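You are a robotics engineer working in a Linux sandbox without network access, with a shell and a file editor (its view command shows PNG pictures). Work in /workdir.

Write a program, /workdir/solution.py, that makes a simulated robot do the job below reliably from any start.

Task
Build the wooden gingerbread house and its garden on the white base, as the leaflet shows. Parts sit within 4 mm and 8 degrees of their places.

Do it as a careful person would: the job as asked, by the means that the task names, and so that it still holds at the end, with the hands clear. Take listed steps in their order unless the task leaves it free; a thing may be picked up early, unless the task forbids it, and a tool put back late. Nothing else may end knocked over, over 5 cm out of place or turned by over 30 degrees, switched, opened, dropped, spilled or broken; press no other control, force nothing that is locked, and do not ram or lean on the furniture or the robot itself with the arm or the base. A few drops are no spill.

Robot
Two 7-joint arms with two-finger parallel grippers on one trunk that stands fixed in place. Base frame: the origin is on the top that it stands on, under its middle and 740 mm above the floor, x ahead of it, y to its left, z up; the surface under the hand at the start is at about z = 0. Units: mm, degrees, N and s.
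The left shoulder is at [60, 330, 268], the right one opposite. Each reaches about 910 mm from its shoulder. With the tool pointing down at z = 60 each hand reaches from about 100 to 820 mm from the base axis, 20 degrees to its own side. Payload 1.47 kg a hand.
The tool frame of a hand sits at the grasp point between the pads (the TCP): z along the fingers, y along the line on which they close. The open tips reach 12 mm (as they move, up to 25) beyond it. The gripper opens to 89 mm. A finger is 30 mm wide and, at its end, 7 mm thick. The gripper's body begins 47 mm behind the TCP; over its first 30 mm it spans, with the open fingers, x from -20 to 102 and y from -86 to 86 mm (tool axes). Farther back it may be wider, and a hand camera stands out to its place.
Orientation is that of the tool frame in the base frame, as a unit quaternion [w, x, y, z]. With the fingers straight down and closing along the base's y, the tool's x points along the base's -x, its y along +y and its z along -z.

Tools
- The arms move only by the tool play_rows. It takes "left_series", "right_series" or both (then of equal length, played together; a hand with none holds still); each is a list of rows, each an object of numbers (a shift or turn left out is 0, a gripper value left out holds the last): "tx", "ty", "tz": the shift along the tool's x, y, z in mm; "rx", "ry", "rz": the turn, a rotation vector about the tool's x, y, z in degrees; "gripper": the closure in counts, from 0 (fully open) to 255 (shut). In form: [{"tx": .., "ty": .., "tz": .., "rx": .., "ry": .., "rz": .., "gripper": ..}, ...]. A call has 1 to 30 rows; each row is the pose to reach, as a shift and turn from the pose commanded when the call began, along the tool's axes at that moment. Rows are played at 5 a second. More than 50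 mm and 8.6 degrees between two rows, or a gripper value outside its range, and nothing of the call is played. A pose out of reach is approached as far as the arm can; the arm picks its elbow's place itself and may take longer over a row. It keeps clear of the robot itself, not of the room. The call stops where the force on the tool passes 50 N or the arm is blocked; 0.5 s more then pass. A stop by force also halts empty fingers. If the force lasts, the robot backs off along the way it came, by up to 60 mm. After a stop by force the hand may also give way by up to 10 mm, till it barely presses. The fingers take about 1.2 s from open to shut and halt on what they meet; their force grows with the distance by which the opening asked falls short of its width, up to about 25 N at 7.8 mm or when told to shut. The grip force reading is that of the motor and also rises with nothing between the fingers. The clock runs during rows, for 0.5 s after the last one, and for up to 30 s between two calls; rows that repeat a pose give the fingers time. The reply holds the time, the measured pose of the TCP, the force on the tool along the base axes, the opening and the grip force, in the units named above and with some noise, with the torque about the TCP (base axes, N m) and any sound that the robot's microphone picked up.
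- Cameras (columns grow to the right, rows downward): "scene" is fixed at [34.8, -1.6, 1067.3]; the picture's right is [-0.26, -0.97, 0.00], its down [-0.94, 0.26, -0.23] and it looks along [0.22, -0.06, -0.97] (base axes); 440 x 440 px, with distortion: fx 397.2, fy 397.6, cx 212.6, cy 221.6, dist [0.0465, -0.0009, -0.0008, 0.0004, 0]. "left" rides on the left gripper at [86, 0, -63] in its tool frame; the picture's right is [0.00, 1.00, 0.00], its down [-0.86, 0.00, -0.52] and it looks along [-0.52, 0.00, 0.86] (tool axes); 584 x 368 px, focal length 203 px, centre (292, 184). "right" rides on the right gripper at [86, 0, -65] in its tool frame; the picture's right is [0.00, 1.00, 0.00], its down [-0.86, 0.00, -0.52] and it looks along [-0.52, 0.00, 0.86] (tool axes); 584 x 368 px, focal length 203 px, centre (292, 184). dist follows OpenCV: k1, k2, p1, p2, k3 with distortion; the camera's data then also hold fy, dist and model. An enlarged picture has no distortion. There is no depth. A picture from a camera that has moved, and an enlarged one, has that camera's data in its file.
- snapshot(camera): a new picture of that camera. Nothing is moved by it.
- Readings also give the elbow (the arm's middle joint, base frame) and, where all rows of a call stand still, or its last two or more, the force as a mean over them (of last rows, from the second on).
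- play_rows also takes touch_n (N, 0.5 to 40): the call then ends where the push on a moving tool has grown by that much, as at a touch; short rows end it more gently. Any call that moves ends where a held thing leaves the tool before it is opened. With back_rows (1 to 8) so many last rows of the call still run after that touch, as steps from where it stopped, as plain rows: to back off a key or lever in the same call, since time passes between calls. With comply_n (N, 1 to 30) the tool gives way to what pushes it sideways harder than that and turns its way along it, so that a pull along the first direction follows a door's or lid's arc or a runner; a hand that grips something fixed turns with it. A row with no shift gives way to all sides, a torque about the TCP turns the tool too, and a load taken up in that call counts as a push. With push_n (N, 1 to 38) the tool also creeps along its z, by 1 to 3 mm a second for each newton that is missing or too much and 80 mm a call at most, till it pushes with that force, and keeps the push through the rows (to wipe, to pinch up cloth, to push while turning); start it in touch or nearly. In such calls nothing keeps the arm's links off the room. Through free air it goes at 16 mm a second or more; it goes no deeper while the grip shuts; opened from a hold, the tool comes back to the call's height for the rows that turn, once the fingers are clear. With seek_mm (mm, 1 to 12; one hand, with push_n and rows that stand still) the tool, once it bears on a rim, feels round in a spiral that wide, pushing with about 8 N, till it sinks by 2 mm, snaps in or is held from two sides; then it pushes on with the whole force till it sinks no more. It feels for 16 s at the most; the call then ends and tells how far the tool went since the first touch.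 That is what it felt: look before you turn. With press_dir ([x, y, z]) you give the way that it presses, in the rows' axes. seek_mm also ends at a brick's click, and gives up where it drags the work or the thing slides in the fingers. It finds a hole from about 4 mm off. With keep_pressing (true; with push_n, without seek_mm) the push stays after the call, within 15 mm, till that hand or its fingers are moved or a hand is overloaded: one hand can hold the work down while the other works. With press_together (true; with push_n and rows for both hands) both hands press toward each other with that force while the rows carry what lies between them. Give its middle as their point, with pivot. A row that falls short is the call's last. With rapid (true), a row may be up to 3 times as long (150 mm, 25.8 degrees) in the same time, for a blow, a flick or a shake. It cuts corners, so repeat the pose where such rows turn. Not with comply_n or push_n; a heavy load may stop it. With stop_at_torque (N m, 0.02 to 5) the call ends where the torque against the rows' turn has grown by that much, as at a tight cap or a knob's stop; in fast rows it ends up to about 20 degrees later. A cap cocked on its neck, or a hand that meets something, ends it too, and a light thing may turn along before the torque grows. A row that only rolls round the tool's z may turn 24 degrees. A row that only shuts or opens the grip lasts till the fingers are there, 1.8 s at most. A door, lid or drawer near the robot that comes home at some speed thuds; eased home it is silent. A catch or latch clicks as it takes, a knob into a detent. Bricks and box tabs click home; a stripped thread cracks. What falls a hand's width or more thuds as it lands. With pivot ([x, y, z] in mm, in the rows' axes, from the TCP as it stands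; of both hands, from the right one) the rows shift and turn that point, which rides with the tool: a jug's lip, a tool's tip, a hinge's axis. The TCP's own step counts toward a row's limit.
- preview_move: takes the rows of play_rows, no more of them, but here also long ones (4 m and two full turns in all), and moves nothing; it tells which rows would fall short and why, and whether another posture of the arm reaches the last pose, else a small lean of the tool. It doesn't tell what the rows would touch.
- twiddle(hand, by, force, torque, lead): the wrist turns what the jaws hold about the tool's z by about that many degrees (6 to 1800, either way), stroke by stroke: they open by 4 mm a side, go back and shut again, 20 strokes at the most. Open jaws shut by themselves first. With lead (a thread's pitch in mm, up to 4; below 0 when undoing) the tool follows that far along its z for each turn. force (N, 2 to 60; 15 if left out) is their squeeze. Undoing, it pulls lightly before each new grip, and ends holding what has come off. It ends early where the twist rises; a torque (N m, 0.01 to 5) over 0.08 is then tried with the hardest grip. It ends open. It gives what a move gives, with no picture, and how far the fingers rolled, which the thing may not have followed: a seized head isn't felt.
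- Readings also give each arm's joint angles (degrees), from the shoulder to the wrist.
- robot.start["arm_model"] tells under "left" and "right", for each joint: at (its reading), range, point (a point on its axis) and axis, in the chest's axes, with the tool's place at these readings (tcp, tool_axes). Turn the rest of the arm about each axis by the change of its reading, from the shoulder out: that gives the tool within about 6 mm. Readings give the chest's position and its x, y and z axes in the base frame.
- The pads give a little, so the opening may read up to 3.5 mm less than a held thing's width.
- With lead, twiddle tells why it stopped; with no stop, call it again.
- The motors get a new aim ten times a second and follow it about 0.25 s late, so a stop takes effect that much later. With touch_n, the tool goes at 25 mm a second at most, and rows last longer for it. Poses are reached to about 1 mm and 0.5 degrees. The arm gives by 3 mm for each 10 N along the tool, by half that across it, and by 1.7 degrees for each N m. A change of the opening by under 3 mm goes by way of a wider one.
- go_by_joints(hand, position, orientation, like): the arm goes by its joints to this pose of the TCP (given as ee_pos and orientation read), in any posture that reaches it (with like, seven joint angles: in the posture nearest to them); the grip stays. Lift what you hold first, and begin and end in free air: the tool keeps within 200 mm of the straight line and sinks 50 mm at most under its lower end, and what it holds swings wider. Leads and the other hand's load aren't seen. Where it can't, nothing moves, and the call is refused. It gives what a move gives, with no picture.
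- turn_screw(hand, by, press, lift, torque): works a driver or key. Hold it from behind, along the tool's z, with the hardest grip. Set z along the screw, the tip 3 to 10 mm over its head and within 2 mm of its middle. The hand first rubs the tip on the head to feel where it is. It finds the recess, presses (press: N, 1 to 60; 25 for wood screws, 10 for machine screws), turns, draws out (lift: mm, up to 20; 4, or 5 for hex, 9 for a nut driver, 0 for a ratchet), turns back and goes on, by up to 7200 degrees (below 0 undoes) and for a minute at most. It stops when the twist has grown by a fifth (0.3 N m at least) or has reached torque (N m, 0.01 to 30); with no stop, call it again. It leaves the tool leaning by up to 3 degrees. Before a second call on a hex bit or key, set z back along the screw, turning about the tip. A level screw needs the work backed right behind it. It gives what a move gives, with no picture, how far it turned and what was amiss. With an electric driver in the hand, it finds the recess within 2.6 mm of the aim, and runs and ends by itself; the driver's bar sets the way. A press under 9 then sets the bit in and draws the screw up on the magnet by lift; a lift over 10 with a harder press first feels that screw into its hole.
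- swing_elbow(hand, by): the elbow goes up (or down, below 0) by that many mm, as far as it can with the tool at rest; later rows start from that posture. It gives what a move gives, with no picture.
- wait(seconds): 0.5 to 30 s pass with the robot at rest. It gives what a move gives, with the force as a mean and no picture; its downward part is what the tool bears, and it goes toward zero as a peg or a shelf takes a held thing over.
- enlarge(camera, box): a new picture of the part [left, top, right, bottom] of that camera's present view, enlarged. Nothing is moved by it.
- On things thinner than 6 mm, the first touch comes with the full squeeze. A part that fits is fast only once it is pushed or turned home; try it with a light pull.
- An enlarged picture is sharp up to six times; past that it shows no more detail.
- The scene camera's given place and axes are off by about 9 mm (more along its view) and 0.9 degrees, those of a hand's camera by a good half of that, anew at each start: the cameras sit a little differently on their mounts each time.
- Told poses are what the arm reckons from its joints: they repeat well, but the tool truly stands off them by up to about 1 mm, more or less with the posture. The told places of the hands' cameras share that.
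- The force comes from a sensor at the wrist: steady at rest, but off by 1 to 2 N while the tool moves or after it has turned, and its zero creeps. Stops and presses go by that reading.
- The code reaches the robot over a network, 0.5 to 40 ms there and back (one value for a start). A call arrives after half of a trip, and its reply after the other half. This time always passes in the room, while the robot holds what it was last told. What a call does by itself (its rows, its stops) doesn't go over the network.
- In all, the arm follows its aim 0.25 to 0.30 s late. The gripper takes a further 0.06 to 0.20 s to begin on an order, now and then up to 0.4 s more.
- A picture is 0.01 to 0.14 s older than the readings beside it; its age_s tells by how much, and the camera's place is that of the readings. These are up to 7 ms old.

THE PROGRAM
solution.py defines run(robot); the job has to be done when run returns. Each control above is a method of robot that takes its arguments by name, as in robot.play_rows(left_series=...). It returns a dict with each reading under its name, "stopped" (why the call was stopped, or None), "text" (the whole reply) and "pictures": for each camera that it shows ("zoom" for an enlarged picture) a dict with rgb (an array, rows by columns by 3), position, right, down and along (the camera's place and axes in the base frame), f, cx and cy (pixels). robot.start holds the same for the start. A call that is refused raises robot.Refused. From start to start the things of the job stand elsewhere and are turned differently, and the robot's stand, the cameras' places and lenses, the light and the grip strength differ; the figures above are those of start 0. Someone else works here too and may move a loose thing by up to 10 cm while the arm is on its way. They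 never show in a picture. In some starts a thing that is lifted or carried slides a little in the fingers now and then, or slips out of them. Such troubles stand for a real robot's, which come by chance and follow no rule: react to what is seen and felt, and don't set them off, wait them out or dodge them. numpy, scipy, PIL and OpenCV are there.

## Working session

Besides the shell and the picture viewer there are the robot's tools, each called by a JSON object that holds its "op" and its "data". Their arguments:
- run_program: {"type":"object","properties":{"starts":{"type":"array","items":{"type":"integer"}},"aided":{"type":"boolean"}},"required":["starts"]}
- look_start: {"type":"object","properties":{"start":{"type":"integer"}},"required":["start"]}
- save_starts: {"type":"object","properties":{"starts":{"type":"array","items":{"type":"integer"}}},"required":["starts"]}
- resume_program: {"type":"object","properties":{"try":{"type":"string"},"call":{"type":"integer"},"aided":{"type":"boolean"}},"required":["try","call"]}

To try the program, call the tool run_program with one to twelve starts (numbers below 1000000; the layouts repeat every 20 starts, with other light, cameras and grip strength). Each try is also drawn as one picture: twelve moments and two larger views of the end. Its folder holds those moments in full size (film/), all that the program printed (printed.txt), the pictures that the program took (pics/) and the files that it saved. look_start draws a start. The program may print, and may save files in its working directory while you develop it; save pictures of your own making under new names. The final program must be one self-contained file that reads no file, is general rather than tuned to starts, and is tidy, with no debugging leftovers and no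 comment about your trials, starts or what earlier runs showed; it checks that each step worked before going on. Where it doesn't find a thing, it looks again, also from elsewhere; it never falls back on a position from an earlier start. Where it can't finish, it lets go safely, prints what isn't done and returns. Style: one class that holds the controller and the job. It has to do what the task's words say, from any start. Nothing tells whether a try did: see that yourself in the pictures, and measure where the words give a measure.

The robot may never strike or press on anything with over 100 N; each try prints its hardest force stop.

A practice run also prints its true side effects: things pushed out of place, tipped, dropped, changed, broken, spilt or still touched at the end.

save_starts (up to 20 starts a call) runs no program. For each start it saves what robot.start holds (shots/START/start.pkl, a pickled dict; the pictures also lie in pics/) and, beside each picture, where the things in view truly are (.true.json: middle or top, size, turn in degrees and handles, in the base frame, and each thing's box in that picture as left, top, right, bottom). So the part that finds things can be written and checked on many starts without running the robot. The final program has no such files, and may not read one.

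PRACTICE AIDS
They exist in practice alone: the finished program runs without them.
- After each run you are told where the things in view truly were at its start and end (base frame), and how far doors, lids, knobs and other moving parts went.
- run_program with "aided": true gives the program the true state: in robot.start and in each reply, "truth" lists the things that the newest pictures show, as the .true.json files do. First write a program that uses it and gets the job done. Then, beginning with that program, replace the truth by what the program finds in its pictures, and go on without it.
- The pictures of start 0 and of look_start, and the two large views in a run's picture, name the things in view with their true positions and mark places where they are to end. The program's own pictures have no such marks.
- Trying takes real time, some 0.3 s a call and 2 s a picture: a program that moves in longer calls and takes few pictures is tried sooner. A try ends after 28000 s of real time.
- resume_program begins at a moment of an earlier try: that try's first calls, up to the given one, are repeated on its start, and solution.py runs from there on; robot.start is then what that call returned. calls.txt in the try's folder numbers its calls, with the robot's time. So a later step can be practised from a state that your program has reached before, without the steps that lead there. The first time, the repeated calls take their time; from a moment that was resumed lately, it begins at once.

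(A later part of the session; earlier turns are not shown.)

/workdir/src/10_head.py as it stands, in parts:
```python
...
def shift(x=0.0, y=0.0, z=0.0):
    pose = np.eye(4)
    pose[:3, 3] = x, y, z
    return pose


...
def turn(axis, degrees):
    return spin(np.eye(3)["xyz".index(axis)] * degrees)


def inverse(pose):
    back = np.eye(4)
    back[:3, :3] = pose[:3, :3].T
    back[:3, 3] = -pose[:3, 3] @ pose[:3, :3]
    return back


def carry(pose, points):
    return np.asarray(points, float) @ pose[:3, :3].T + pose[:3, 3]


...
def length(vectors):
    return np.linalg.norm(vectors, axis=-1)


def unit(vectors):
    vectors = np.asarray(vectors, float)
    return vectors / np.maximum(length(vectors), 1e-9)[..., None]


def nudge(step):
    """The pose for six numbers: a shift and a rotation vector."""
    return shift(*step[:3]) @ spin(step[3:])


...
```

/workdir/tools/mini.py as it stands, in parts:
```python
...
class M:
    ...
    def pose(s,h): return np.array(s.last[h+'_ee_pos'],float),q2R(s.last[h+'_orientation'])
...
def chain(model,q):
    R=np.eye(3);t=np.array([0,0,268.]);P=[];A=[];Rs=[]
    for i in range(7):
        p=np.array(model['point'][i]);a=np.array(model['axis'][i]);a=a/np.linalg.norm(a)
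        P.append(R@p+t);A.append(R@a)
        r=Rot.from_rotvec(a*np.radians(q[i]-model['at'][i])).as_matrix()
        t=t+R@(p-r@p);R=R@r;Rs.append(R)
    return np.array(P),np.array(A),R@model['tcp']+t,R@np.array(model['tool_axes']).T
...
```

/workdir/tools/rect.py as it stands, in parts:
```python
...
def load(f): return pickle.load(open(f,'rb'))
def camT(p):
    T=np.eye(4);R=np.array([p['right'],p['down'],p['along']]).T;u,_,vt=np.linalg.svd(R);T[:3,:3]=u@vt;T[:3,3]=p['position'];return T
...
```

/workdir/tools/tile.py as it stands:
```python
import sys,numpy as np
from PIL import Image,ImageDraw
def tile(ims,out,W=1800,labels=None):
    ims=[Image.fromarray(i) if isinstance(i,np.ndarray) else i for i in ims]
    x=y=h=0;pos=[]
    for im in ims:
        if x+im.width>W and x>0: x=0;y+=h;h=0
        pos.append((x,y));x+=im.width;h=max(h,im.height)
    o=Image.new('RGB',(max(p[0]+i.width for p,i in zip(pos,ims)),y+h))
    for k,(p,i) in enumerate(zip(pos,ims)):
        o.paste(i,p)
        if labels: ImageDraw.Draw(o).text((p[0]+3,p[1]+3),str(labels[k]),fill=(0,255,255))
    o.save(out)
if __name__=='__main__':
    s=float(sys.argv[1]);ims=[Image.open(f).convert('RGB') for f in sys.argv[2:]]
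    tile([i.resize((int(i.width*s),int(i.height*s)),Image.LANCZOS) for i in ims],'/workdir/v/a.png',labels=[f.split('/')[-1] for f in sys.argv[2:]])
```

{"op": "run_program", "data": {"starts": [9]}}

```text
start 9: the program ran to its end; ended at 124 s after 91 calls; force stops 0; side effects: none; picture: runs/007_start9/film.png
truly, at the start (base frame, mm): snow base middle [355.0, 130.0, 11.0], turned -90.0 degrees; side wall middle [324.0, 454.0, 54.0], turned -89.0 degrees; side wall middle [256.0, 454.0, 54.0], turned -89.0 degrees; gable wall middle [460.0, 456.0, 72.0], turned -89.0 degrees; gable wall middle [392.0, 455.0, 72.0], turned -89.0 degrees; roof panel middle [180.0, -149.0, 19.0], turned -21.0 degrees; roof panel middle [425.0, -92.0, 33.0], turned -90.0 degrees; icing ridge middle [400.0, -185.0, 29.0], turned -90.0 degrees; chimney middle [183.0, -275.0, 11.0], turned 58.0 degrees; toy door middle [257.0, 317.0, 42.0], turned -89.0 degrees; tree base middle [393.0, 318.0, 43.0], turned -89.0 degrees; tree top middle [461.0, 319.0, 51.0], turned -89.0 degrees; cookie figure middle [325.0, 317.0, 50.0], turned -89.0 degrees; candy post middle [207.0, 70.0, 30.0], turned 100.0 degrees; candy post middle [244.0, -316.0, 30.0], turned 104.0 degrees; gingerbread house leaflet middle [627.0, 144.0, 133.0], turned -91.0 degrees
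truly, at the end (base frame, mm): snow base middle [355.0, 130.0, 11.0], turned -90.0 degrees; side wall middle [324.0, 454.0, 54.0], turned -89.0 degrees; side wall middle [256.0, 454.0, 54.0], turned -89.0 degrees; gable wall middle [460.0, 456.0, 72.0], turned -89.0 degrees; gable wall middle [392.0, 455.0, 72.0], turned -89.0 degrees; roof panel middle [180.0, -149.0, 19.0], turned -21.0 degrees; roof panel middle [425.0, -92.0, 33.0], turned -90.0 degrees; icing ridge middle [400.0, -185.0, 29.0], turned -90.0 degrees; chimney middle [183.0, -275.0, 11.0], turned 58.0 degrees; toy door middle [257.0, 317.0, 42.0], turned -89.0 degrees; tree base middle [393.0, 318.0, 43.0], turned -89.0 degrees; tree top middle [461.0, 319.0, 51.0], turned -89.0 degrees; cookie figure middle [325.0, 317.0, 50.0], turned -89.0 degrees; candy post middle [207.0, 70.0, 30.0], turned 100.0 degrees; candy post middle [244.0, -316.0, 30.0], turned 104.0 degrees; napkin middle [345.0, -479.0, 21.0], its own corners [[372.0, -403.0, 1.0], [422.0, -484.0, 1.0], [329.0, -591.0, 1.0], [260.0, -527.0, 1.0]], 27% lying open
9.6] [299.9, 200.2, 259.7] [299.9, 200.2, 259.7] [-18.9, -52.4, 34.4, 145.1, 26.7, 82.6, -89.9] None
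left -> [300 200 170] [299.7, 200.0, 169.6] None [-16.7, -49.1, 42.2, 157.2, 33.3, 67.1, -90.3]
[299.8, 200.0, 170.0]
left -> [300 200 260] [300.6, 199.9, 260.8] None [-18.7, -52.2, 34.2, 145.0, 26.6, 82.5, -89.7]
[300.5, 199.9, 260.6]
left -> [300 200 170] [299.7, 200.2, 169.4] None [-17.3, -49.6, 42.7, 157.2, 33.8, 67.5, -90.8]
[299.8, 200.3, 169.7]
left -> [300 200 260] [300.2, 199.8, 260.1] None [-18.2, -52.1, 33.9, 145.1, 26.3, 82.3, -89.4]
[300.2, 199.7, 259.9]
0 [300.2, 199.7, 259.9] [300.2, 199.7, 259.9] [300.2, 199.7, 259.9]
0.3 [300.2, 199.7, 259.9] [300.2, 199.7, 259.9] [300.2, 199.7, 259.9]
0.3 [300.2, 198.8, 260.0] [300.2, 198.8, 259.9] [300.2, 198.8, 260.0]
-0.3 [300.2, 198.8, 260.0] [300.2, 198.8, 260.0] [300.2, 198.8, 260.0]
-0.3 [300.0, 199.8, 260.0] [300.1, 199.7, 260.0] [300.1, 199.7, 260.0]
1 [299.2, 198.5, 259.7] [299.2, 198.6, 259.8] [299.2, 198.6, 259.8]
-1 [300.1, 199.6, 259.8] [300.0, 199.5, 259.8] [300.0, 199.5, 259.8]
[380 330 250] [380.1, 330.3, 250.2] [379.9, 330.2, 250.0] [379.9, 330.2, 250.0] [1.2, -30.5, -0.9, 141.4, -0.6, 69.1, -89.6] None
[ 300 -330  130] [299.6, -330.0, 130.4] [300.1, -329.9, 129.9] [300.1, -329.9, 130.0] [0.0, -41.5, 0.0, 168.7, 0.0, 53.0, 0.1] None
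every row is in reach
[ 260 -330  130] [259.8, -329.7, 129.8] [260.0, -329.7, 130.0] [260.0, -329.7, 129.9] [0.1, -55.5, 0.0, 174.8, 0.1, 60.8, 0.1] None
every row is in reach
[ 230 -330  130] [230.6, -329.9, 130.0] [229.9, -330.0, 130.1] [230.0, -330.0, 130.2] [0.0, -68.7, 0.0, 179.0, 0.0, 69.8, 0.0] None
right hand would fall short: row 4 (row 4: joint 2, 4 at its end (1 is at the shoulder); short by 9.0 mm and 0.0 degrees; another posture of the arm reaches the last pose)
refused [200, -330, 130] it found no way there; nothing moved [-1.57395592e-02 -8.41328909e+01  0.00000000e+00 -1.77459594e+02
  8.15815083e-03  8.15919569e+01 -1.82244668e-02]
right hand would fall short: row 4 (row 4: joint 2, 4 at its end (1 is at the shoulder); short by 9.0 mm and 0.0 degrees; another posture of the arm reaches the last pose)
refused [180, -330, 130] it found no way there; nothing moved [-1.78722243e-02 -9.55480050e+01  0.00000000e+00 -1.75681219e+02
  8.53552499e-03  9.12286992e+01 -2.01764393e-02]
right hand would fall short: row 4 (row 4: joint 2, 4 at its end (1 is at the shoulder); short by 9.0 mm and 0.0 degrees; another posture of the arm reaches the last pose)
```

```bash
cd /workdir; cat > /tmp/a.py <<'E'
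import sys; sys.path.insert(0,'/workdir/tools')
exec(open('/workdir/src/10_head.py').read())
from rect import *; from tile import tile; from mini import chain
np.set_printoptions(suppress=True,precision=2,linewidth=150)
am=load('/workdir/shots/9/start.pkl')['arm_model']
for h in am:
    P,A,t,R=chain(am[h],[0,0,0,170,0,0,0]);print(np.c_[P,A],t,R[:,2])
P,A,t,R=chain(am['left'],[37.8,-41.7,-8.9,152.2,-7.0,69.5,-146.5]);print(np.c_[P,A])
R='/workdir/runs/007_start9/';ims=[]
for n in 'abcd':
    d=load(R+n+'.pkl')
    for c,p in d['pictures'].items():
        if c=='scene' and n in 'ac': continue
        im=p['rgb'].copy()
        for h in am:
            if h==c: continue
            P,A,t,_=chain(am[h],d[h+'_joint angles'])
            k=P[4]+A[4]*((P[3]-P[4])@A[4])
            def pr(X):
                x=carry(inverse(camT(p)),X);return (int(p['cx']+p['f']*x[0]/x[2]),int(p['cy']+p['f']*x[1]/x[2])),x[2]
            L=[P[0]*[1,1,0],P[0],P[2],P[3],k,P[4],P[6]-(t-P[6])*97/150,t]
            for a,b in zip(L,L[1:]): cv2.line(im,pr(a)[0],pr(b)[0],(255,0,0),1)
            for j in (1,3,5):
                cv2.line(im,pr(P[j])[0],pr(P[j]+A[j]*100)[0],(0,255,0),1);cv2.line(im,pr(P[j])[0],pr(P[j]-A[j]*100)[0],(0,0,255),1)
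                u,z=pr(P[j]);cv2.circle(im,u,int(abs(50*p['f']/z)),(255,0,255),1)
        ims.append(im if c=='scene' else im[::-1,::-1].copy())
tile(ims,'/workdir/v/a.png',W=1700)
E
python3 /tmp/a.py
```

```text
[[ 60.   330.   268.     0.     0.    -1.  ]
 [ 60.   330.   268.    -0.     1.     0.  ]
 [ 60.   329.95 561.07   0.    -0.    -1.  ]
 [112.44 329.99 561.09  -0.     1.     0.  ]
 [248.28 330.04 237.18  -0.17  -0.     0.98]
 [248.28 330.04 237.18   0.     1.     0.  ]
 [339.95 330.05 154.86  -0.17  -0.     0.98]] [365.98 330.07   7.34] [ 0.17  0.   -0.98]
[[  60.   -330.    268.      0.      0.      1.  ]
 [  60.   -330.    268.     -0.      1.      0.  ]
 [  59.94 -329.99  561.04   -0.      0.      1.  ]
 [ 112.45 -330.    560.99   -0.      1.      0.  ]
 [ 248.33 -330.01  237.13    0.17    0.     -0.98]
 [ 248.33 -330.01  237.13   -0.      1.      0.  ]
 [ 339.99 -329.92  154.81    0.17    0.     -0.98]] [ 365.93 -329.94    7.27] [ 0.17  0.   -0.98]
[[ 60.   330.   268.     0.     0.    -1.  ]
 [ 60.   330.   268.     0.61   0.79   0.  ]
 [-94.09 449.45 486.81   0.53  -0.41  -0.75]
 [-58.53 432.19 521.29   0.51   0.85  -0.1 ]
 [236.53 248.1  472.1   -0.78   0.51   0.35]
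 [236.53 248.1  472.1    0.55   0.83   0.01]
 [300.09 207.17 374.82  -0.    -0.01   1.  ]]
```

View /workdir/v/a.png

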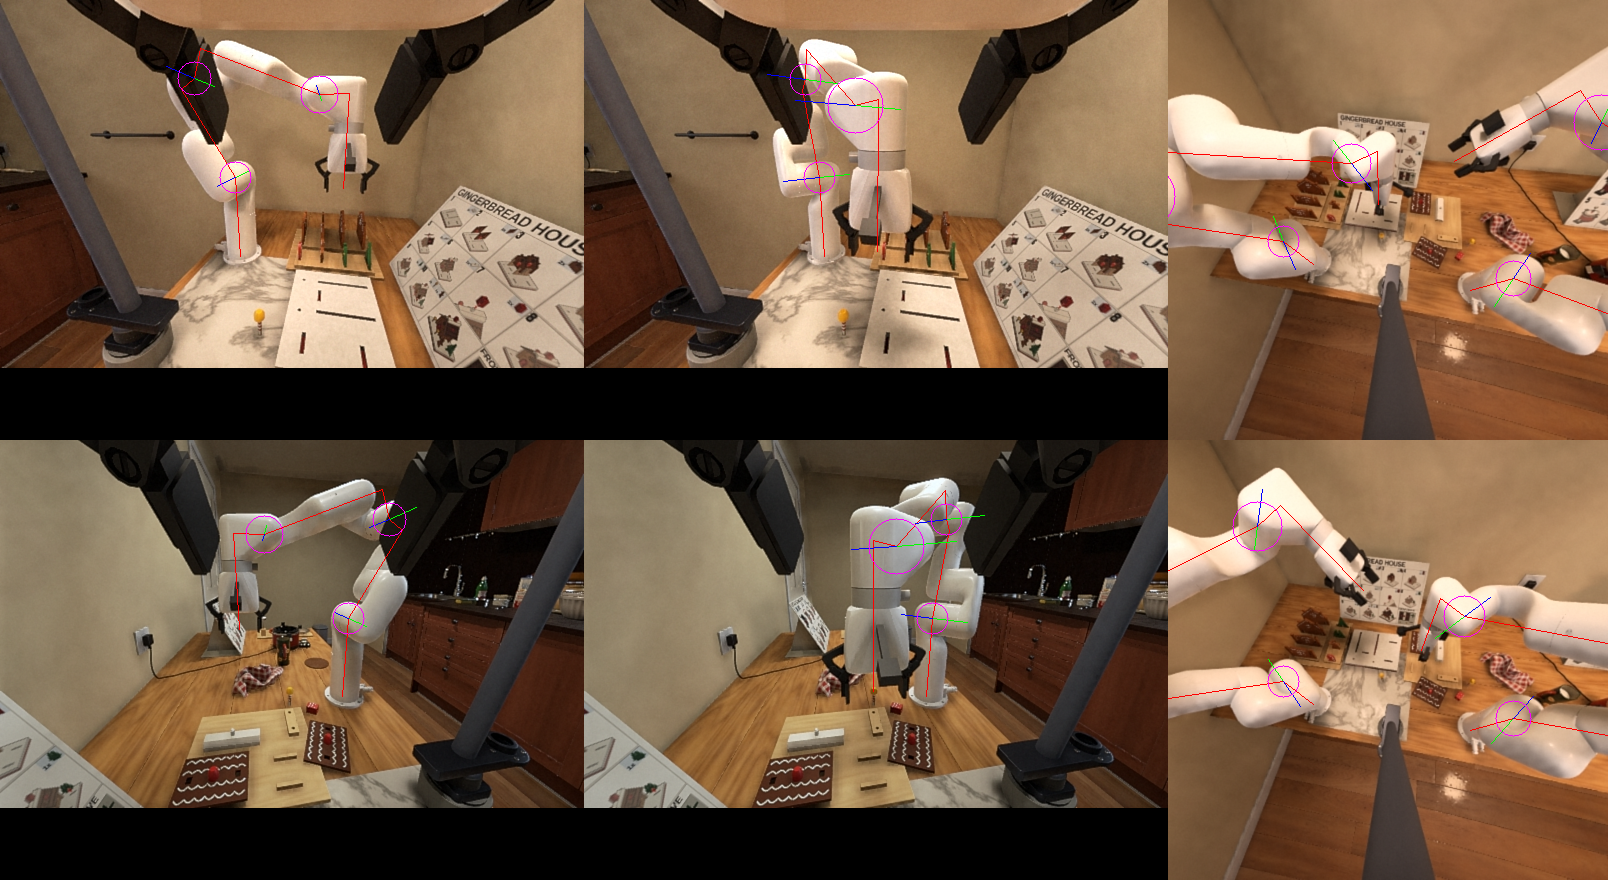

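```bash
cd /workdir; cat > src/20_shapes.py <<'E'
# ---------------------------------------------------------------- shapes

WHITE, GINGER, CHOCOLATE, RED, GREEN, YELLOW, WOOD = range(7)
# For each paint after white balance: its hue, the tolerance of that, and its least and most saturation.
PAINTS = np.array([(0, 400, -1, .22), (22, 7, .55, 2), (10, 12, .3, .72), (357, 9, .5, 2), (132, 30, .25, 2),
                   (47, 8, .62, 2), (33, 9, .25, .62)], np.float32)
SMOOTH, CONVEX, CONCAVE, ICING = range(4)


def outline_of(half):
    """A symmetric outline from its right half, listed upward."""
    half = [tuple(point) for point in half]
    return half + [(-x, y) for x, y in half[::-1] if abs(x) > 1e-6]


def arc(x, y, radius, start=0.0, end=345.0, count=24):
    angles = np.radians(np.linspace(start, end, count))
    return list(zip(x + radius * np.cos(angles), y + radius * np.sin(angles)))


def rectangle(x, y, width, depth):
    return [(x + a * width / 2, y + b * depth / 2) for a, b in ((-1, -1), (1, -1), (1, 1), (-1, 1))]


def at_height(loop, z):
    return np.c_[np.array(loop, float), np.full(len(loop), z)]


def scatter(loops, normal, spacing, random):
    """Points strewn over a flat face that is bounded by these loops."""
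    axes = np.array([unit(loops[0][1] - loops[0][0]), unit(np.cross(normal, loops[0][1] - loops[0][0]))])
    flat = [((loop - loops[0][0]) @ axes.T).astype(np.float32) for loop in loops]
    low, high = flat[0].min(0), flat[0].max(0)
    points = random.uniform(low, high, (int(np.prod(high - low) / spacing ** 2 + random.random()), 2))
    inside = [sum(cv2.pointPolygonTest(loop, tuple(point), False) > 0 for loop in flat) == 1 for point in points]
    return loops[0][0] + points[np.array(inside, bool)] @ axes


def solid(tubes, paints, spacing):
    """A shape from tubes of rings (the outside, then any holes), with one paint for each band between two rings.

    It consists of points along the edges, of points on the skin, and of signed triangles that tell what it hides.
    """
    faces = [([rings[0][::-1] for rings in tubes], paints[0]), ([rings[-1] for rings in tubes], paints[-1])]
    for rings in tubes:
        for lower, upper, paint in zip(rings, rings[1:], paints):
            faces += [([np.array([lower[i - 1], lower[i], upper[i], upper[i - 1]])], paint) for i in range(len(lower))]
    edges, skin, triangles, met = [], [], [], {}
    random = np.random.default_rng(0)
    for loops, paint in faces:
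        normal = unit(np.cross(loops[0], np.roll(loops[0], -1, 0)).sum(0))
        skin += [(point, normal, paint) for point in scatter(loops, normal, 1.3 * spacing, random)]
        for loop in loops:
            triangles += [((loop[0], a, b), normal) for a, b in zip(loop[1:], loop[2:])]
            for a, b in zip(loop, np.roll(loop, -1, 0)):
                met[tuple(a), tuple(b)] = normal, paint
                if (tuple(b), tuple(a)) not in met:
                    continue
                other, other_paint = met[tuple(b), tuple(a)]
                convex = np.cross(normal, other) @ (b - a) > 1e-6
                sharp = normal @ other < .9 or paint != other_paint
                if convex or sharp:
                    count = int(max(length(b - a) / spacing, min(length(b - a) / 2, 4), 1))
                    edges += [(a + (b - a) * (k + .5) / count, unit(b - a), (normal, other), (paint, other_paint),
                               (CONVEX if convex else CONCAVE) if sharp else SMOOTH) for k in range(count)]
    names = ("edge", "along", "sides", "side_paints", "sort", "skin", "outward", "paint", "triangles", "facing")
    return dict(zip(names, map(np.array, [*zip(*edges), *zip(*skin), *zip(*triangles)])))


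def prism(loop, low, high, paint, holes=(), spacing=3.0):
    loops = [loop] + [hole[::-1] for hole in holes]
    return solid([[at_height(each, low), at_height(each, high)] for each in loops], [paint], spacing)


def lathe(profile, paints):
    return solid([[at_height(arc(0, 0, radius), z) for radius, z in profile]], paints, 2.0)


def icing(line, z):
    """A piped white line, as its two borders."""
    points = at_height(line, z)
    samples = [(a + (b - a) * (k + .5) / count, unit(b - a) * way) for a, b in zip(points, points[1:])
               for count in [int(max(length(b - a) / 4, 1))] for k in range(count) for way in (1, -1)]
    edge, along = map(np.array, zip(*samples))
    return dict(edge=edge, along=along, sides=np.tile([0., 0, 1], (len(edge), 2, 1)),
                side_paints=np.full((len(edge), 2), WHITE), sort=np.full(len(edge), ICING))


def joined(*shapes):
    return {key: np.concatenate([shape[key] for shape in shapes if key in shape]) for key in shapes[0]}


def moved(shape, pose):
    return {key: carry(pose, value) if key in ("edge", "skin", "triangles") else
            value @ pose[:3, :3].T if value.dtype.kind == "f" else value for key, value in shape.items()}


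def cookie(half, paint, lines=()):
    """An upright plate, 8 mm thick along y, with the same icing on both faces."""
    piping = [moved(icing(line, 4.3), turn("y", angle)) for line in lines for angle in (0, 180)]
    return moved(joined(prism(outline_of(half), -4, 4, paint), *piping), turn("x", 90))


def scallops(reach, count, level, depth):
    along = np.linspace(0, count, 4 * count + 1)
    return np.c_[reach * (2 * along / count - 1), level + depth * abs(np.sin(np.pi * along))]


def make_shapes():
    """The kit and its surroundings. Each origin lies under the middle of the thing; z is up."""
    slots = [rectangle(-86, 25, 8.6, 124.7), rectangle(6, 25, 8.6, 124.7), rectangle(-40, -31.5, 34.8, 8.6),
             rectangle(86, 50, 40.8, 8.6), rectangle(78, -58, 40.8, 8.6), arc(-88, -74, 4.3), arc(8, -74, 4.3)]
    board = prism(rectangle(0, 0, 260, 280), 0, 10, WOOD, spacing=7)
    return {
        "base": joined(prism(rectangle(0, 0, 250, 200), 10, 22, WHITE, slots, 5),
                       prism(rectangle(0, 0, 250, 200), 0, 10, RED, spacing=14)),
        "rack": joined(board, prism(rectangle(-52, 0, 144, 228), 10, 22, WOOD, spacing=7),
                       prism(rectangle(85, 0, 78, 228), 10, 22, WOOD, spacing=7)),
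        "tray": joined(board, prism(rectangle(65, -100, 90, 26), 10, 22, WOOD, spacing=4),
                       *[prism(rectangle(x, y, 8, 50), 10, 20, WOOD, spacing=4) for x in (-98, -38) for y in (-70, 70)]),
        "leaflet": moved(prism(rectangle(0, 148, 420, 296), -2, 0, WHITE, spacing=9), turn("x", 63)),
        "side wall": cookie([(62, 0), (62, 87.8), (50.6, 87.8), (48.6, 83.8), (48.6, 46.1), (39.4, 46.1), (39.4, 83.8),
                             (37.4, 87.8)], GINGER,
                            [rectangle(0, 52.8, 32, 30) + [(-16, 37.8)], [(-15, 52.8), (15, 52.8)], [(0, 39), (0, 67)],
                             scallops(34, 4, 80.8, -5)]),
        "gable wall": cookie([(39.4, 0), (41.4, 4), (41.4, 35), (50.6, 35), (50.6, 4), (52.6, 0), (65, 0), (65, 70),
                              (43.05, 88.42), (48.6, 95.1), (49.6, 101.2), (45, 105.05), (39.15, 103.05), (33.55, 96.39),
                              (0, 124.54)], GINGER,
                             [[(-58.4, 67.2), (0, 116.2), (58.4, 67.2)], arc(0, 78.1, 13, 0, 360, 17),
                              [(-12, 78.1), (12, 78.1)], [(0, 66), (0, 90)]]),
        "door": cookie([(17, 0)] + arc(0, 46, 17, 0, 90, 7), RED,
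                       [[(13.7, 15.7)] + arc(0, 46, 13.7, 0, 180, 9) + [(-13.7, 15.7)]]),
        "figure": cookie([(20, 0), (20, 15), (18.5, 15.2), (18.2, 21), (11.3, 37.3), (11.3, 43.5)]
                         + arc(20.8, 49.75, 6.25, -90, 90, 9) + [(9.3, 56)] + arc(0, 68.5, 12, -55, 90, 9), GINGER,
                         [[(x, 46), (x, 54)] for x in (-20.1, 20.1)]),
        "tree base": cookie([(20, 0), (20, 12.3), (32, 12.3), (12.4, 66), (6.6, 66), (4.6, 62), (4.6, 37.8)], GREEN),
        "tree top": cookie([(4.6, 26.7), (4.6, 4), (6.6, 0), (31.9, 0), (2, 82)], GREEN),
        "roof panel": joined(prism(rectangle(0, 0, 98, 128), 0, 6, CHOCOLATE,
                                   [rectangle(0, y, 13.4, 10.3) for y in (-44, 44)]),
                             lathe([(9.8, 6), (9.1, 19.5), (5.3, 25)], [RED, RED]),
                             *[icing(scallops(58, 7, x * way, 6 * way)[:, ::-1], 6.3) for x in (12, 34.3) for way in (1, -1)]),
        "ridge": joined(moved(prism(outline_of([(0, 15.1), (18, 0), (18, 10.9), (11, 21.6)]), -62, 62, WHITE),
                              turn("x", 90)), prism(rectangle(0, 0, 8.1, 8.1), 21.6, 36, WHITE)),
        "chimney": prism(rectangle(0, 0, 22, 22), 0, 32, RED, [rectangle(0, 0, 9.3, 9.3)], 2),
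        "candy post": lathe([(2.9, 0), (4, 1.3), (4, 15), (4, 19), (4, 23), (4, 27), (4, 31), (4, 35), (4, 39.6),
                             (7.1, 39.6), (10.9, 44.5), (10.9, 52.5), (8.2, 57.6), (5.5, 60)],
                            [WHITE, WHITE, RED, WHITE, RED, WHITE, RED, WHITE] + [YELLOW] * 5),
    }


def thinned(points, cell):
    return points[np.unique(np.round(points / cell), axis=0, return_index=True)[1]]


SHAPES = make_shapes()
CLOUDS = {kind: thinned(np.vstack([shape["edge"], shape["skin"]]), 4) for kind, shape in SHAPES.items()}
HULLS = {kind: thinned(corners[ConvexHull(corners).vertices], 3) for kind, shape in SHAPES.items()
         for corners in [shape["triangles"].reshape(-1, 3)]}
MIDDLES = {kind: (hull.min(0) + hull.max(0)) / 2 for kind, hull in HULLS.items()}
PLATES = ("side wall", "gable wall", "door", "figure", "tree base", "tree top")

# The leaflet's steps in order: each part and its pose on the base.
HOUSE = shift(-40, 25, 0)
STEPS = ([("side wall", HOUSE @ shift(x, 0, 10) @ turn("z", 90)) for x in (46, -46)]
         + [("gable wall", HOUSE @ shift(0, y, 22)) for y in (44, -44)]
         + [("door", shift(-40, -31.5, 10))]
         + [("roof panel", HOUSE @ turn("z", angle) @ shift(z=146.54) @ turn("y", 40) @ shift(50)) for angle in (180, 0)]
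         + [("ridge", HOUSE @ shift(z=139.3)), ("chimney", HOUSE @ shift(z=160.9)), ("tree base", shift(86, 50, 10)),
            ("tree top", shift(86, 50, 22) @ turn("z", 90))]
         + [("candy post", shift(x, -74, 10)) for x in (-88, 8)] + [("figure", shift(78, -58, 10))])
RACK = ([(kind, shift(-52, 68 * row - 102, 10)) for row, kind in enumerate(["side wall"] * 2 + ["gable wall"] * 2)]
        + [(kind, shift(85, 68 * row - 102, 10)) for row, kind in enumerate(PLATES[2:])])


E
cat > src/40_arm.py <<'E'
# ---------------------------------------------------------------- the robot's geometry

HANDS = ("left", "right")
OTHER = {"left": "right", "right": "left"}
MIRROR = {"left": np.array([1., -1, 1]), "right": np.ones(3)}  # the left arm mirrors the right one
SHOULDER = np.array([60., -330, 268])
UPPER_ARM, FOREARM, WRIST = np.array([52.5, 0, 293]), np.array([77.5, 0, -342.5]), np.array([76., 0, -247])
DOWN = turn("x", 180)  # fingers down, camera ahead
# Balls that cover an arm: the joint that they follow, their middle from there, their radius.
BALLS = np.array([(0, 0, 0, -240, 66), (0, 0, 0, -160, 55), (0, 0, 0, -80, 55), (0, 0, 0, 0, 58), (1, 0, 75, 0, 58),
                  (1, 0, 75, 90, 56), (1, 0, 25, 150, 55), (2, 10, -10, 220, 55), (3, 0, 0, 0, 56), (3, 0, -70, 0, 56),
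                  (3, 50, -65, -50, 55), (3, 77, -20, -105, 52), (3, 77, 0, -170, 50), (4, 0, -10, 115, 46),
                  (4, 0, -45, 60, 45), (4, 0, -50, 0, 50), (5, 10, 0, 0, 50), (5, 76, 0, 10, 50), (5, 76, 0, -55, 44),
                  (6, 0, 0, -120, 58), (6, 0, 40, -65, 45), (6, 0, -40, -65, 45), (6, 88, 0, -82, 30),
                  (6, 0, 30, -8, 32), (6, 0, -30, -8, 32)], float)
RADII = BALLS[:, 4]
MAST = np.array([(20, 0, 50, 70), (20, 0, 120, 70)] + [(0, 0, z, 42) for z in range(180, 800, 50)], float)
PAD_HALF_WIDTH = 16.0


def turns(axis, angles):
    """Rotation matrices about y or z for an array of angles in radians."""
    a, b = (2, 0) if axis == "y" else (0, 1)
    matrices = np.tile(np.eye(3), (len(angles), 1, 1))
    matrices[:, a, a] = matrices[:, b, b] = np.cos(angles)
    matrices[:, b, a] = np.sin(angles)
    matrices[:, a, b] = -matrices[:, b, a]
    return matrices


def arm_at(hand, postures):
    """The tool's poses and the middles of the arm's balls for rows of joint angles."""
    angles = np.radians((np.atleast_2d(postures) - [0, 0, 0, 180, 0, 0, 0]) * [1, 1, 1, 1, -1, 1, -1])
    axes, origin, balls = np.eye(3), np.tile(SHOULDER, (len(angles), 1)), []
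    for joint, axis in enumerate("zyzyzyz"):
        axes = axes @ turns(axis, angles[:, joint]) @ (DOWN[:3, :3] if joint == 6 else np.eye(3))
        balls.append(origin[:, None] + BALLS[BALLS[:, 0] == joint, 1:4] @ axes.transpose(0, 2, 1))
        origin = origin + axes @ {2: UPPER_ARM, 3: FOREARM, 5: WRIST}.get(joint, np.zeros(3))
    poses = np.tile(np.eye(4), (len(angles), 1, 1))
    poses[:, :3, :3], poses[:, :3, 3] = axes * np.outer(MIRROR[hand], MIRROR[hand]), origin * MIRROR[hand]
    return poses, np.concatenate(balls, 1) * MIRROR[hand]


def postures_for(hand, pose, step=2.0):
    """Rows of joint angles that put the tool at this pose, for a sweep of the last joint."""
    def pitch(vectors):
        return np.arctan2(vectors[..., 0], vectors[..., 2])

    last = np.radians(np.arange(-174, 175, step))
    axes = pose[:3, :3] * np.outer(MIRROR[hand], MIRROR[hand]) @ DOWN[:3, :3] @ turns("z", last)
    wrist = pose[:3, 3] * MIRROR[hand] - SHOULDER - axes @ WRIST
    bend = (length(wrist) ** 2 - UPPER_ARM @ UPPER_ARM - FOREARM @ FOREARM) / (2 * length(UPPER_ARM) * length(FOREARM))
    elbow = pitch(UPPER_ARM) - pitch(FOREARM) + np.arccos(np.clip(bend, -1, 1))
    in_forearm, in_hand = turns("y", -elbow) @ UPPER_ARM + FOREARM, np.einsum("nij,ni->nj", axes, wrist)
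    reached = (abs(bend) < 1) & (abs(in_hand[:, 1]) < abs(in_forearm[:, 0]))
    twist = np.arcsin(np.clip(in_hand[:, 1] / in_forearm[:, 0], -1, 1))
    found = []
    for roll in (twist, np.pi - twist):
        nod = pitch(np.einsum("nij,nj->ni", turns("z", roll), in_forearm)) - pitch(in_hand)
        upper = axes @ turns("y", -nod) @ turns("z", roll) @ turns("y", -elbow)
        for way in (1, -1):
            found.append(np.c_[np.arctan2(way * upper[:, 1, 2], way * upper[:, 0, 2]),
                               way * np.arccos(np.clip(upper[:, 2, 2], -1, 1)),
                               np.arctan2(way * upper[:, 2, 1], -way * upper[:, 2, 0]), elbow, roll, nod, last][reached])
    return (np.degrees(np.vstack(found)) + 180) % 360 - 180 + [0, 0, 0, 180, 0, 0, 0]


def gap_between(balls, radii, others, other_radii):
    """The least gap between each row of balls and other balls."""
    return (length(balls[..., :, None, :] - others[..., None, :, :]) - radii[:, None] - other_radii).min((-1, -2))


def tip_reach(opening):
    """How far the finger tips stand beyond the TCP; they swing on 55 mm links."""
    return float(np.sqrt(55 ** 2 - (opening / 2 - 8.9) ** 2) - 29.4)


def gripper_boxes(opening):
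    """Boxes (middle, half size) that cover the hand, in the tool's frame: the pads first, the camera last."""
    half, tip = opening / 2, tip_reach(opening)
    finger = [(-PAD_HALF_WIDTH, PAD_HALF_WIDTH, half, half + 7, tip - 39, tip),
              (-8.5, 8.5, half + 7, half + 13.5, tip - 40, tip - 9), (-14, 14, half + 1, half + 17, tip - 52, tip - 39),
              (-14, 14, min(half + 4, 26), half + 20, -47, tip - 52), (-10, 10, half + 15, half + 30, -60, tip - 47),
              (-9, 9, half + 30, 54 + .75 * half, -85, tip - 56)]
    limits = [(x0, x1, *sorted((way * y0, way * y1)), z0, z1) for x0, x1, y0, y1, z0, z1 in finger for way in (1, -1)]
    limits += [(-26, 26, -53, 53, -80, -45), (-38, 38, -53, 53, -210, -80), (-57, -30, -18, 18, -122, -75),
               (30, 90, -9, 9, -130, -85), (70, 110, -21, 21, -102, -52)]
    limits = np.array(limits, float).reshape(-1, 3, 2)
    return limits.mean(2), (limits[..., 1] - limits[..., 0]) / 2


CORNERS = np.array(list(itertools.product((-1, 1), repeat=3)), float)
CUBE = prism(rectangle(0, 0, 2, 2), -1, 1, WHITE, spacing=.5)


def gripper_gap(pose, opening, points):
    """The least gap between the hand at this pose and these points or the table."""
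    middles, halves = gripper_boxes(opening)
    gap = carry(pose, middles[:, None] + halves[:, None] * CORNERS)[..., 2].min()
    local = carry(inverse(pose), points)
    local = local[((local > (middles - halves).min(0) - 15) & (local < (middles + halves).max(0) + 15)).all(1)]
    return float((abs(local[:, None] - middles) - halves).max(2).min(initial=min(gap, 15)))


E
cat > src/30_vision.py <<'E'
# ---------------------------------------------------------------- vision

def project(view, points):
    """Pixel coordinates and depths of points in a view."""
    local = carry(inverse(view.pose), points)
    return view.centre + view.focal * local[..., :2] / np.maximum(local[..., 2:], 1), local[..., 2]


def pixels_at(image, places):
    if not places.size:
        return np.zeros(places.shape[:-1] + (3,), np.float32)
    places = places.astype(np.float32)
    sampled = cv2.remap(image, places.reshape(len(places), -1, 2), None, cv2.INTER_LINEAR, borderMode=cv2.BORDER_REPLICATE)
    return sampled.reshape(places.shape[:-1] + (3,))


def likeness(colours, paints):
    """How well (0 to 1) colours agree with paints."""
    if not colours.size:
        return np.zeros(colours.shape[:-1])
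    hsv = cv2.cvtColor(np.ascontiguousarray(colours, np.float32).reshape(1, -1, 3), cv2.COLOR_RGB2HSV)
    hue, saturation, value = np.moveaxis(hsv.reshape(colours.shape), -1, 0)
    middle, tolerance, least, most = np.moveaxis(PAINTS[paints], -1, 0)
    off = abs((hue - middle + 180) % 360 - 180) - tolerance
    return (np.clip(1 - off / 5, 0, 1) * np.clip(1 - np.maximum(least - saturation, saturation - most) / .12, 0, 1)
            * np.clip(value / np.where(least < 0, 45, 10) - .6, 0, 1))


def in_sight(view, points, shapes):
    """Which points lie in the picture and aren't hidden by the robot or by these shapes."""
    places, depth = project(view, points)
    seen = (depth > 25) & (places > 3).all(1) & (places < view.size - 4).all(1)
    if not seen.any():
        return seen
    eye = view.pose[:3, 3]
    rays, distance = unit(points[seen] - eye), length(points[seen] - eye)
    ahead = rays @ (view.balls[:, :3] - eye).T
    hidden = ((ahead > 0) & (ahead < distance[:, None])
              & (length(view.balls[:, :3] - eye) ** 2 - ahead ** 2 < view.balls[:, 3] ** 2)).any(1)
    triangles, facing = (np.concatenate([shape[key] for shape in [view.robot, *shapes]]) for key in ("triangles", "facing"))
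    corners, corner_depth = project(view, triangles)
    overlaps = (corners.max(1) > places[seen].min(0)).all(1) & (corners.min(1) < places[seen].max(0)).all(1)
    chosen = (np.sum((triangles[:, 0] - eye) * facing, 1) < -1e-3) & (overlaps | (corner_depth.min(1) < 1))
    spans = triangles[chosen] - eye
    volume = np.linalg.det(spans)
    spans, volume = spans[abs(volume) > 1e-2], volume[abs(volume) > 1e-2]
    shares = (rays * (distance[:, None] - .8) + 1e-3).astype(np.float32) @ np.linalg.inv(spans).T.astype(np.float32)
    crossed = (shares[0] >= 0) & (shares[1] >= 0) & (shares[2] >= 0) & (shares[0] + shares[1] + shares[2] > 1)
    seen[seen] = ~hidden & (crossed @ -np.sign(volume).astype(np.float32) < .5)
    return seen


def edges_toward(shape, toward):
    """The edge points that show from these directions, and which of their two faces look that way."""
    front = np.einsum("nsk,nk->ns", shape["sides"], np.broadcast_to(toward, shape["edge"].shape)) > 0
    steep = np.sum(shape["sides"][:, 0] * unit(toward), -1) > .25
    shown = np.choose(shape["sort"], [front[:, 0] != front[:, 1], front.any(1), front.all(1), steep])
    return np.flatnonzero(shown), front


def edges_in(view, shape, others, about):
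    """The visible edge points of a placed shape: pixels, outward normals, and their motion for a nudge about a pose."""
    index, front = edges_toward(shape, view.pose[:3, 3] - shape["edge"])
    index = index[in_sight(view, shape["edge"][index], [shape, *others])]
    points, front, side = shape["edge"][index], front[index], np.where(front[index, 0], 0, 1)
    places, depth = project(view, points)
    tangent = project(view, points + shape["along"][index] * (.1 - .2 * side)[:, None])[0] - places
    normal = unit(tangent[:, ::-1] * [-1, 1])
    scale = view.focal / depth
    lever = np.c_[normal, -np.sum(normal * (places - view.centre), 1) / view.focal] * scale[:, None]
    lever = lever @ view.pose[:3, :3].T @ about[:3, :3]
    piped = shape["sort"][index] == ICING
    return SimpleNamespace(
        places=places + normal * (piped * np.maximum(.85 * scale, 1.1))[:, None], normal=normal, scale=scale, piped=piped,
        motion=np.c_[lever, np.radians(np.cross(carry(inverse(about), points), lever))], rim=~front.all(1),
        weight=np.minimum(length(tangent) / (.06 * scale), 1), inner=shape["side_paints"][index, side],
        outer=shape["side_paints"][index, 1 - side])


def edge_candidates(view, edges, reach, count=6):
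    """For each edge point, the offsets along its normal of the likeliest edges in the picture, and their quality."""
    offsets = np.arange(-reach - 3, reach + 4)
    line = edges.places[:, None] + edges.normal[:, None] * offsets[:, None]
    beside = edges.normal[:, None, ::-1] * [-1, 1]
    one, other = pixels_at(view.image, line + beside), pixels_at(view.image, line - beside)
    colours = (one + other) / 2 * view.balance
    change = colours[:, 2:] - colours[:, :-2]
    contrast = (length(change) - .7 * length(one - other)[:, 1:-1]) / (length(colours[:, 1:-1]) + 40)
    before, here, after = contrast[:, 1:-3], contrast[:, 2:-2], contrast[:, 3:-1]
    inside, outside = likeness(colours[:, 1:-5], edges.inner[:, None]), likeness(colours[:, 5:-1], edges.outer[:, None])
    agreement = np.where(edges.rim[:, None], (.25 + .75 * inside) * (1 - .25 * outside), .15 + .55 * inside * outside)
    agreement = np.where(edges.piped[:, None], np.clip(-change[:, 2:-2, 2] / 18, 0, 1), agreement)
    quality = agreement * here ** 2 / (here ** 2 + .04 ** 2) * ((here > before) & (here >= after) & (here > .012))
    exact = offsets[3:-3] + (after - before) / np.maximum(2 * (2 * here - before - after), 1e-6)
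    best = np.argsort(-quality * (1 - .2 * abs(offsets[3:-3]) / reach), 1)[:, :count]
    return np.take_along_axis(np.clip(exact, -999, 999), best, 1), np.take_along_axis(quality, best, 1)


def fit_shape(shape, pose, views, others, spread, about, starts=24):
    """Fits a shape to the views' edges. The pose is known within `spread` (six numbers, in the frame `about`).

    Returns the pose, the share of the outline and skin that the pictures confirm, and the doubt that remains.
    """
    spread, total = np.asarray(spread, float), np.zeros(6)
    result = SimpleNamespace(pose=pose, score=0.0, points=0, doubt=spread)
    random = np.random.default_rng(0)
    for share, tries in ((1, starts), (.35, starts // 3), (.08, 0)):
        placed, rows = moved(shape, result.pose), []
        for view in views:
            edges = edges_in(view, placed, others, about)
            if len(edges.places) > 3:
                reach = int(np.clip(2 * share * np.percentile(length(edges.motion * spread), 90), 4, 80))
                rows.append((edges.motion, edges.scale, edges.weight, edges.rim | edges.piped,
                             *edge_candidates(view, edges, reach)))
        if not rows:
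            return result
        motion, scale, weight, bold, offsets, quality = (np.concatenate(part).astype(np.float32) for part in zip(*rows))
        sharpest = np.hypot(.55, .13 * scale)
        trust = weight / (3 * sharpest) ** 2
        products = (motion[:, :, None] * motion[:, None]).reshape(-1, 36)
        guesses = np.vstack([np.zeros(6), random.normal(size=(tries, 6)) * spread * share * .8])
        for blur in (.4, .28, .2, .14, .1, .06, .03, 0, 0, 0):
            width = np.hypot(sharpest, blur * share * length(motion * spread)).astype(np.float32)
            miss = (offsets - (guesses.astype(np.float32) @ motion.T)[..., None]) / width[:, None]
            match = quality * np.exp(-.5 * np.minimum(miss ** 2, 60))
            target, match = offsets[np.arange(len(offsets)), match.argmax(2)], match.max(2)
            normal = ((match * trust) @ products).reshape(-1, 6, 6) + np.diag(spread ** -2.0)
            pull = (match * trust * target) @ motion - total / spread ** 2
            guesses = np.linalg.solve(normal, pull[..., None])[..., 0]
        best = np.argmax(match @ weight / weight.sum() - .004 * np.sum(((guesses + total) / spread) ** 2, 1))
        total = total + guesses[best]
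        result.pose = about @ nudge(guesses[best]) @ inverse(about) @ result.pose
        about = about @ nudge(guesses[best])
    result.outline = float(np.average(np.minimum(match[best] / .5, 1), weights=weight * (.25 + bold) + 1e-9))
    result.skin = skin_agreement(moved(shape, result.pose), views, others)
    result.score = result.outline * (.4 + .6 * min(result.skin / .8, 1))
    result.points, result.doubt = len(weight), np.sqrt(np.diag(np.linalg.inv(normal[best])))
    return result


def skin_agreement(shape, views, others):
    """How well the visible skin of a placed shape has its paint's colour."""
    values = [np.ones(1) / 2]
    for view in views:
        index = np.flatnonzero(np.sum(unit(view.pose[:3, 3] - shape["skin"]) * shape["outward"], 1) > .2)
        index = index[::len(index) // 300 + 1]
        index = index[in_sight(view, shape["skin"][index], [shape, *others])]
        colours = pixels_at(view.image, project(view, shape["skin"][index])[0]) * view.balance
        values.append(likeness(colours, shape["paint"][index]))
    return float(np.concatenate(values).mean())


E
cat > tools/dev.py <<'E'
import sys,glob,pickle,json,time
sys.path.insert(0,'/workdir/tools')
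for f in sorted(glob.glob('/workdir/src/[0-8]*.py')): exec(compile(open(f).read(),f,'exec')) if not f.split('/')[-1].startswith(('5','6','7','8')) else None
_c=''.join(open(f).read() for f in sorted(glob.glob('/workdir/src/[5-8]*.py')))
open('/tmp/_cls.py','w').write(_c); exec(compile(_c,'/tmp/_cls.py','exec'))
from tile import tile
from PIL import Image
np.set_printoptions(suppress=True,precision=2,linewidth=170)
def load(f): return pickle.load(open(f,'rb'))
E
cat > /tmp/a.py <<'E'
import time;t=time.time()
exec(open('/workdir/tools/dev.py').read())
print(time.time()-t)
for k,s in SHAPES.items(): print(k,len(s['edge']),len(s['skin']),len(s['triangles']),len(CLOUDS[k]),len(HULLS[k]),MIDDLES[k])
for s in (0,6):
  d=load(f'/workdir/shots/{s}/start.pkl')
  for h in HANDS:
    q=np.array(d[h+'_joint angles']);P,B=arm_at(h,q);t=time.time();Q=postures_for(h,P[0]);t=time.time()-t
    print(P[0,:3,3],d[h+'_ee_pos'],P[0,:3,0],P[0,:3,1],len(Q),Q[abs(Q-q).sum(1).argmin()]-q,abs(arm_at(h,Q)[0]-P).max(),t)
E
python3 /tmp/a.py
```

```text
1.3180532455444336
base 1052 3058 268 3196 8 [ 0.  0. 11.]
rack 736 3309 36 3450 12 [ 0.  0. 11.]
tray 772 2455 72 2574 15 [ 0.  0. 11.]
leaflet 316 1837 12 1854 6 [  0.    68.08 130.96]
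side wall 694 1642 60 1201 8 [ 0.   0.  43.9]
gable wall 808 1942 112 1342 18 [ 0.    0.   62.27]
door 278 350 56 273 30 [ 0.   0.  31.5]
figure 394 508 192 376 26 [ 0.    0.   40.25]
tree base 246 482 52 365 12 [ 0.  0. 33.]
tree top 236 476 36 360 8 [ 0.  0. 41.]
roof panel 908 2040 176 1379 24 [ 0.   0.  12.5]
ridge 409 1037 36 721 16 [ 0.  0. 18.]
chimney 248 716 24 310 8 [ 0.  0. 16.]
candy post 1032 385 668 210 96 [ 0.  0. 30.]
[403.37 227.1  278.69] [403.5, 226.8, 278.8] [-1. -0.  0.] [-0.  1. -0.] 700 [ 1.4  -0.18 -1.17 -0.02 -0.54  0.08  0.5 ] 5.115907697472721e-13 0.0007050037384033203
[ 352.67 -170.11  323.9 ] [352.4, -170.6, 323.9] [-1.  0. -0.] [0. 1. 0.] 700 [-0. -0.  0.  0.  0.  0.  0.] 5.684341886080801e-13 0.0008027553558349609
[493.95 353.32 290.55] [493.7, 353.5, 290.8] [-1.  0. -0.] [ 0.  1. -0.] 452 [ 0.  0.  0.  0. -0.  0.  0.] 7.958078640513122e-13 0.0006723403930664062
[388.99 -46.71 289.2 ] [388.7, -46.0, 289.9] [-1.  0.  0.] [ 0.  1. -0.] 452 [-3.29 -0.04  3.06 -0.    0.48  0.01 -0.4 ] 4.689582056016661e-13 0.000518798828125
```

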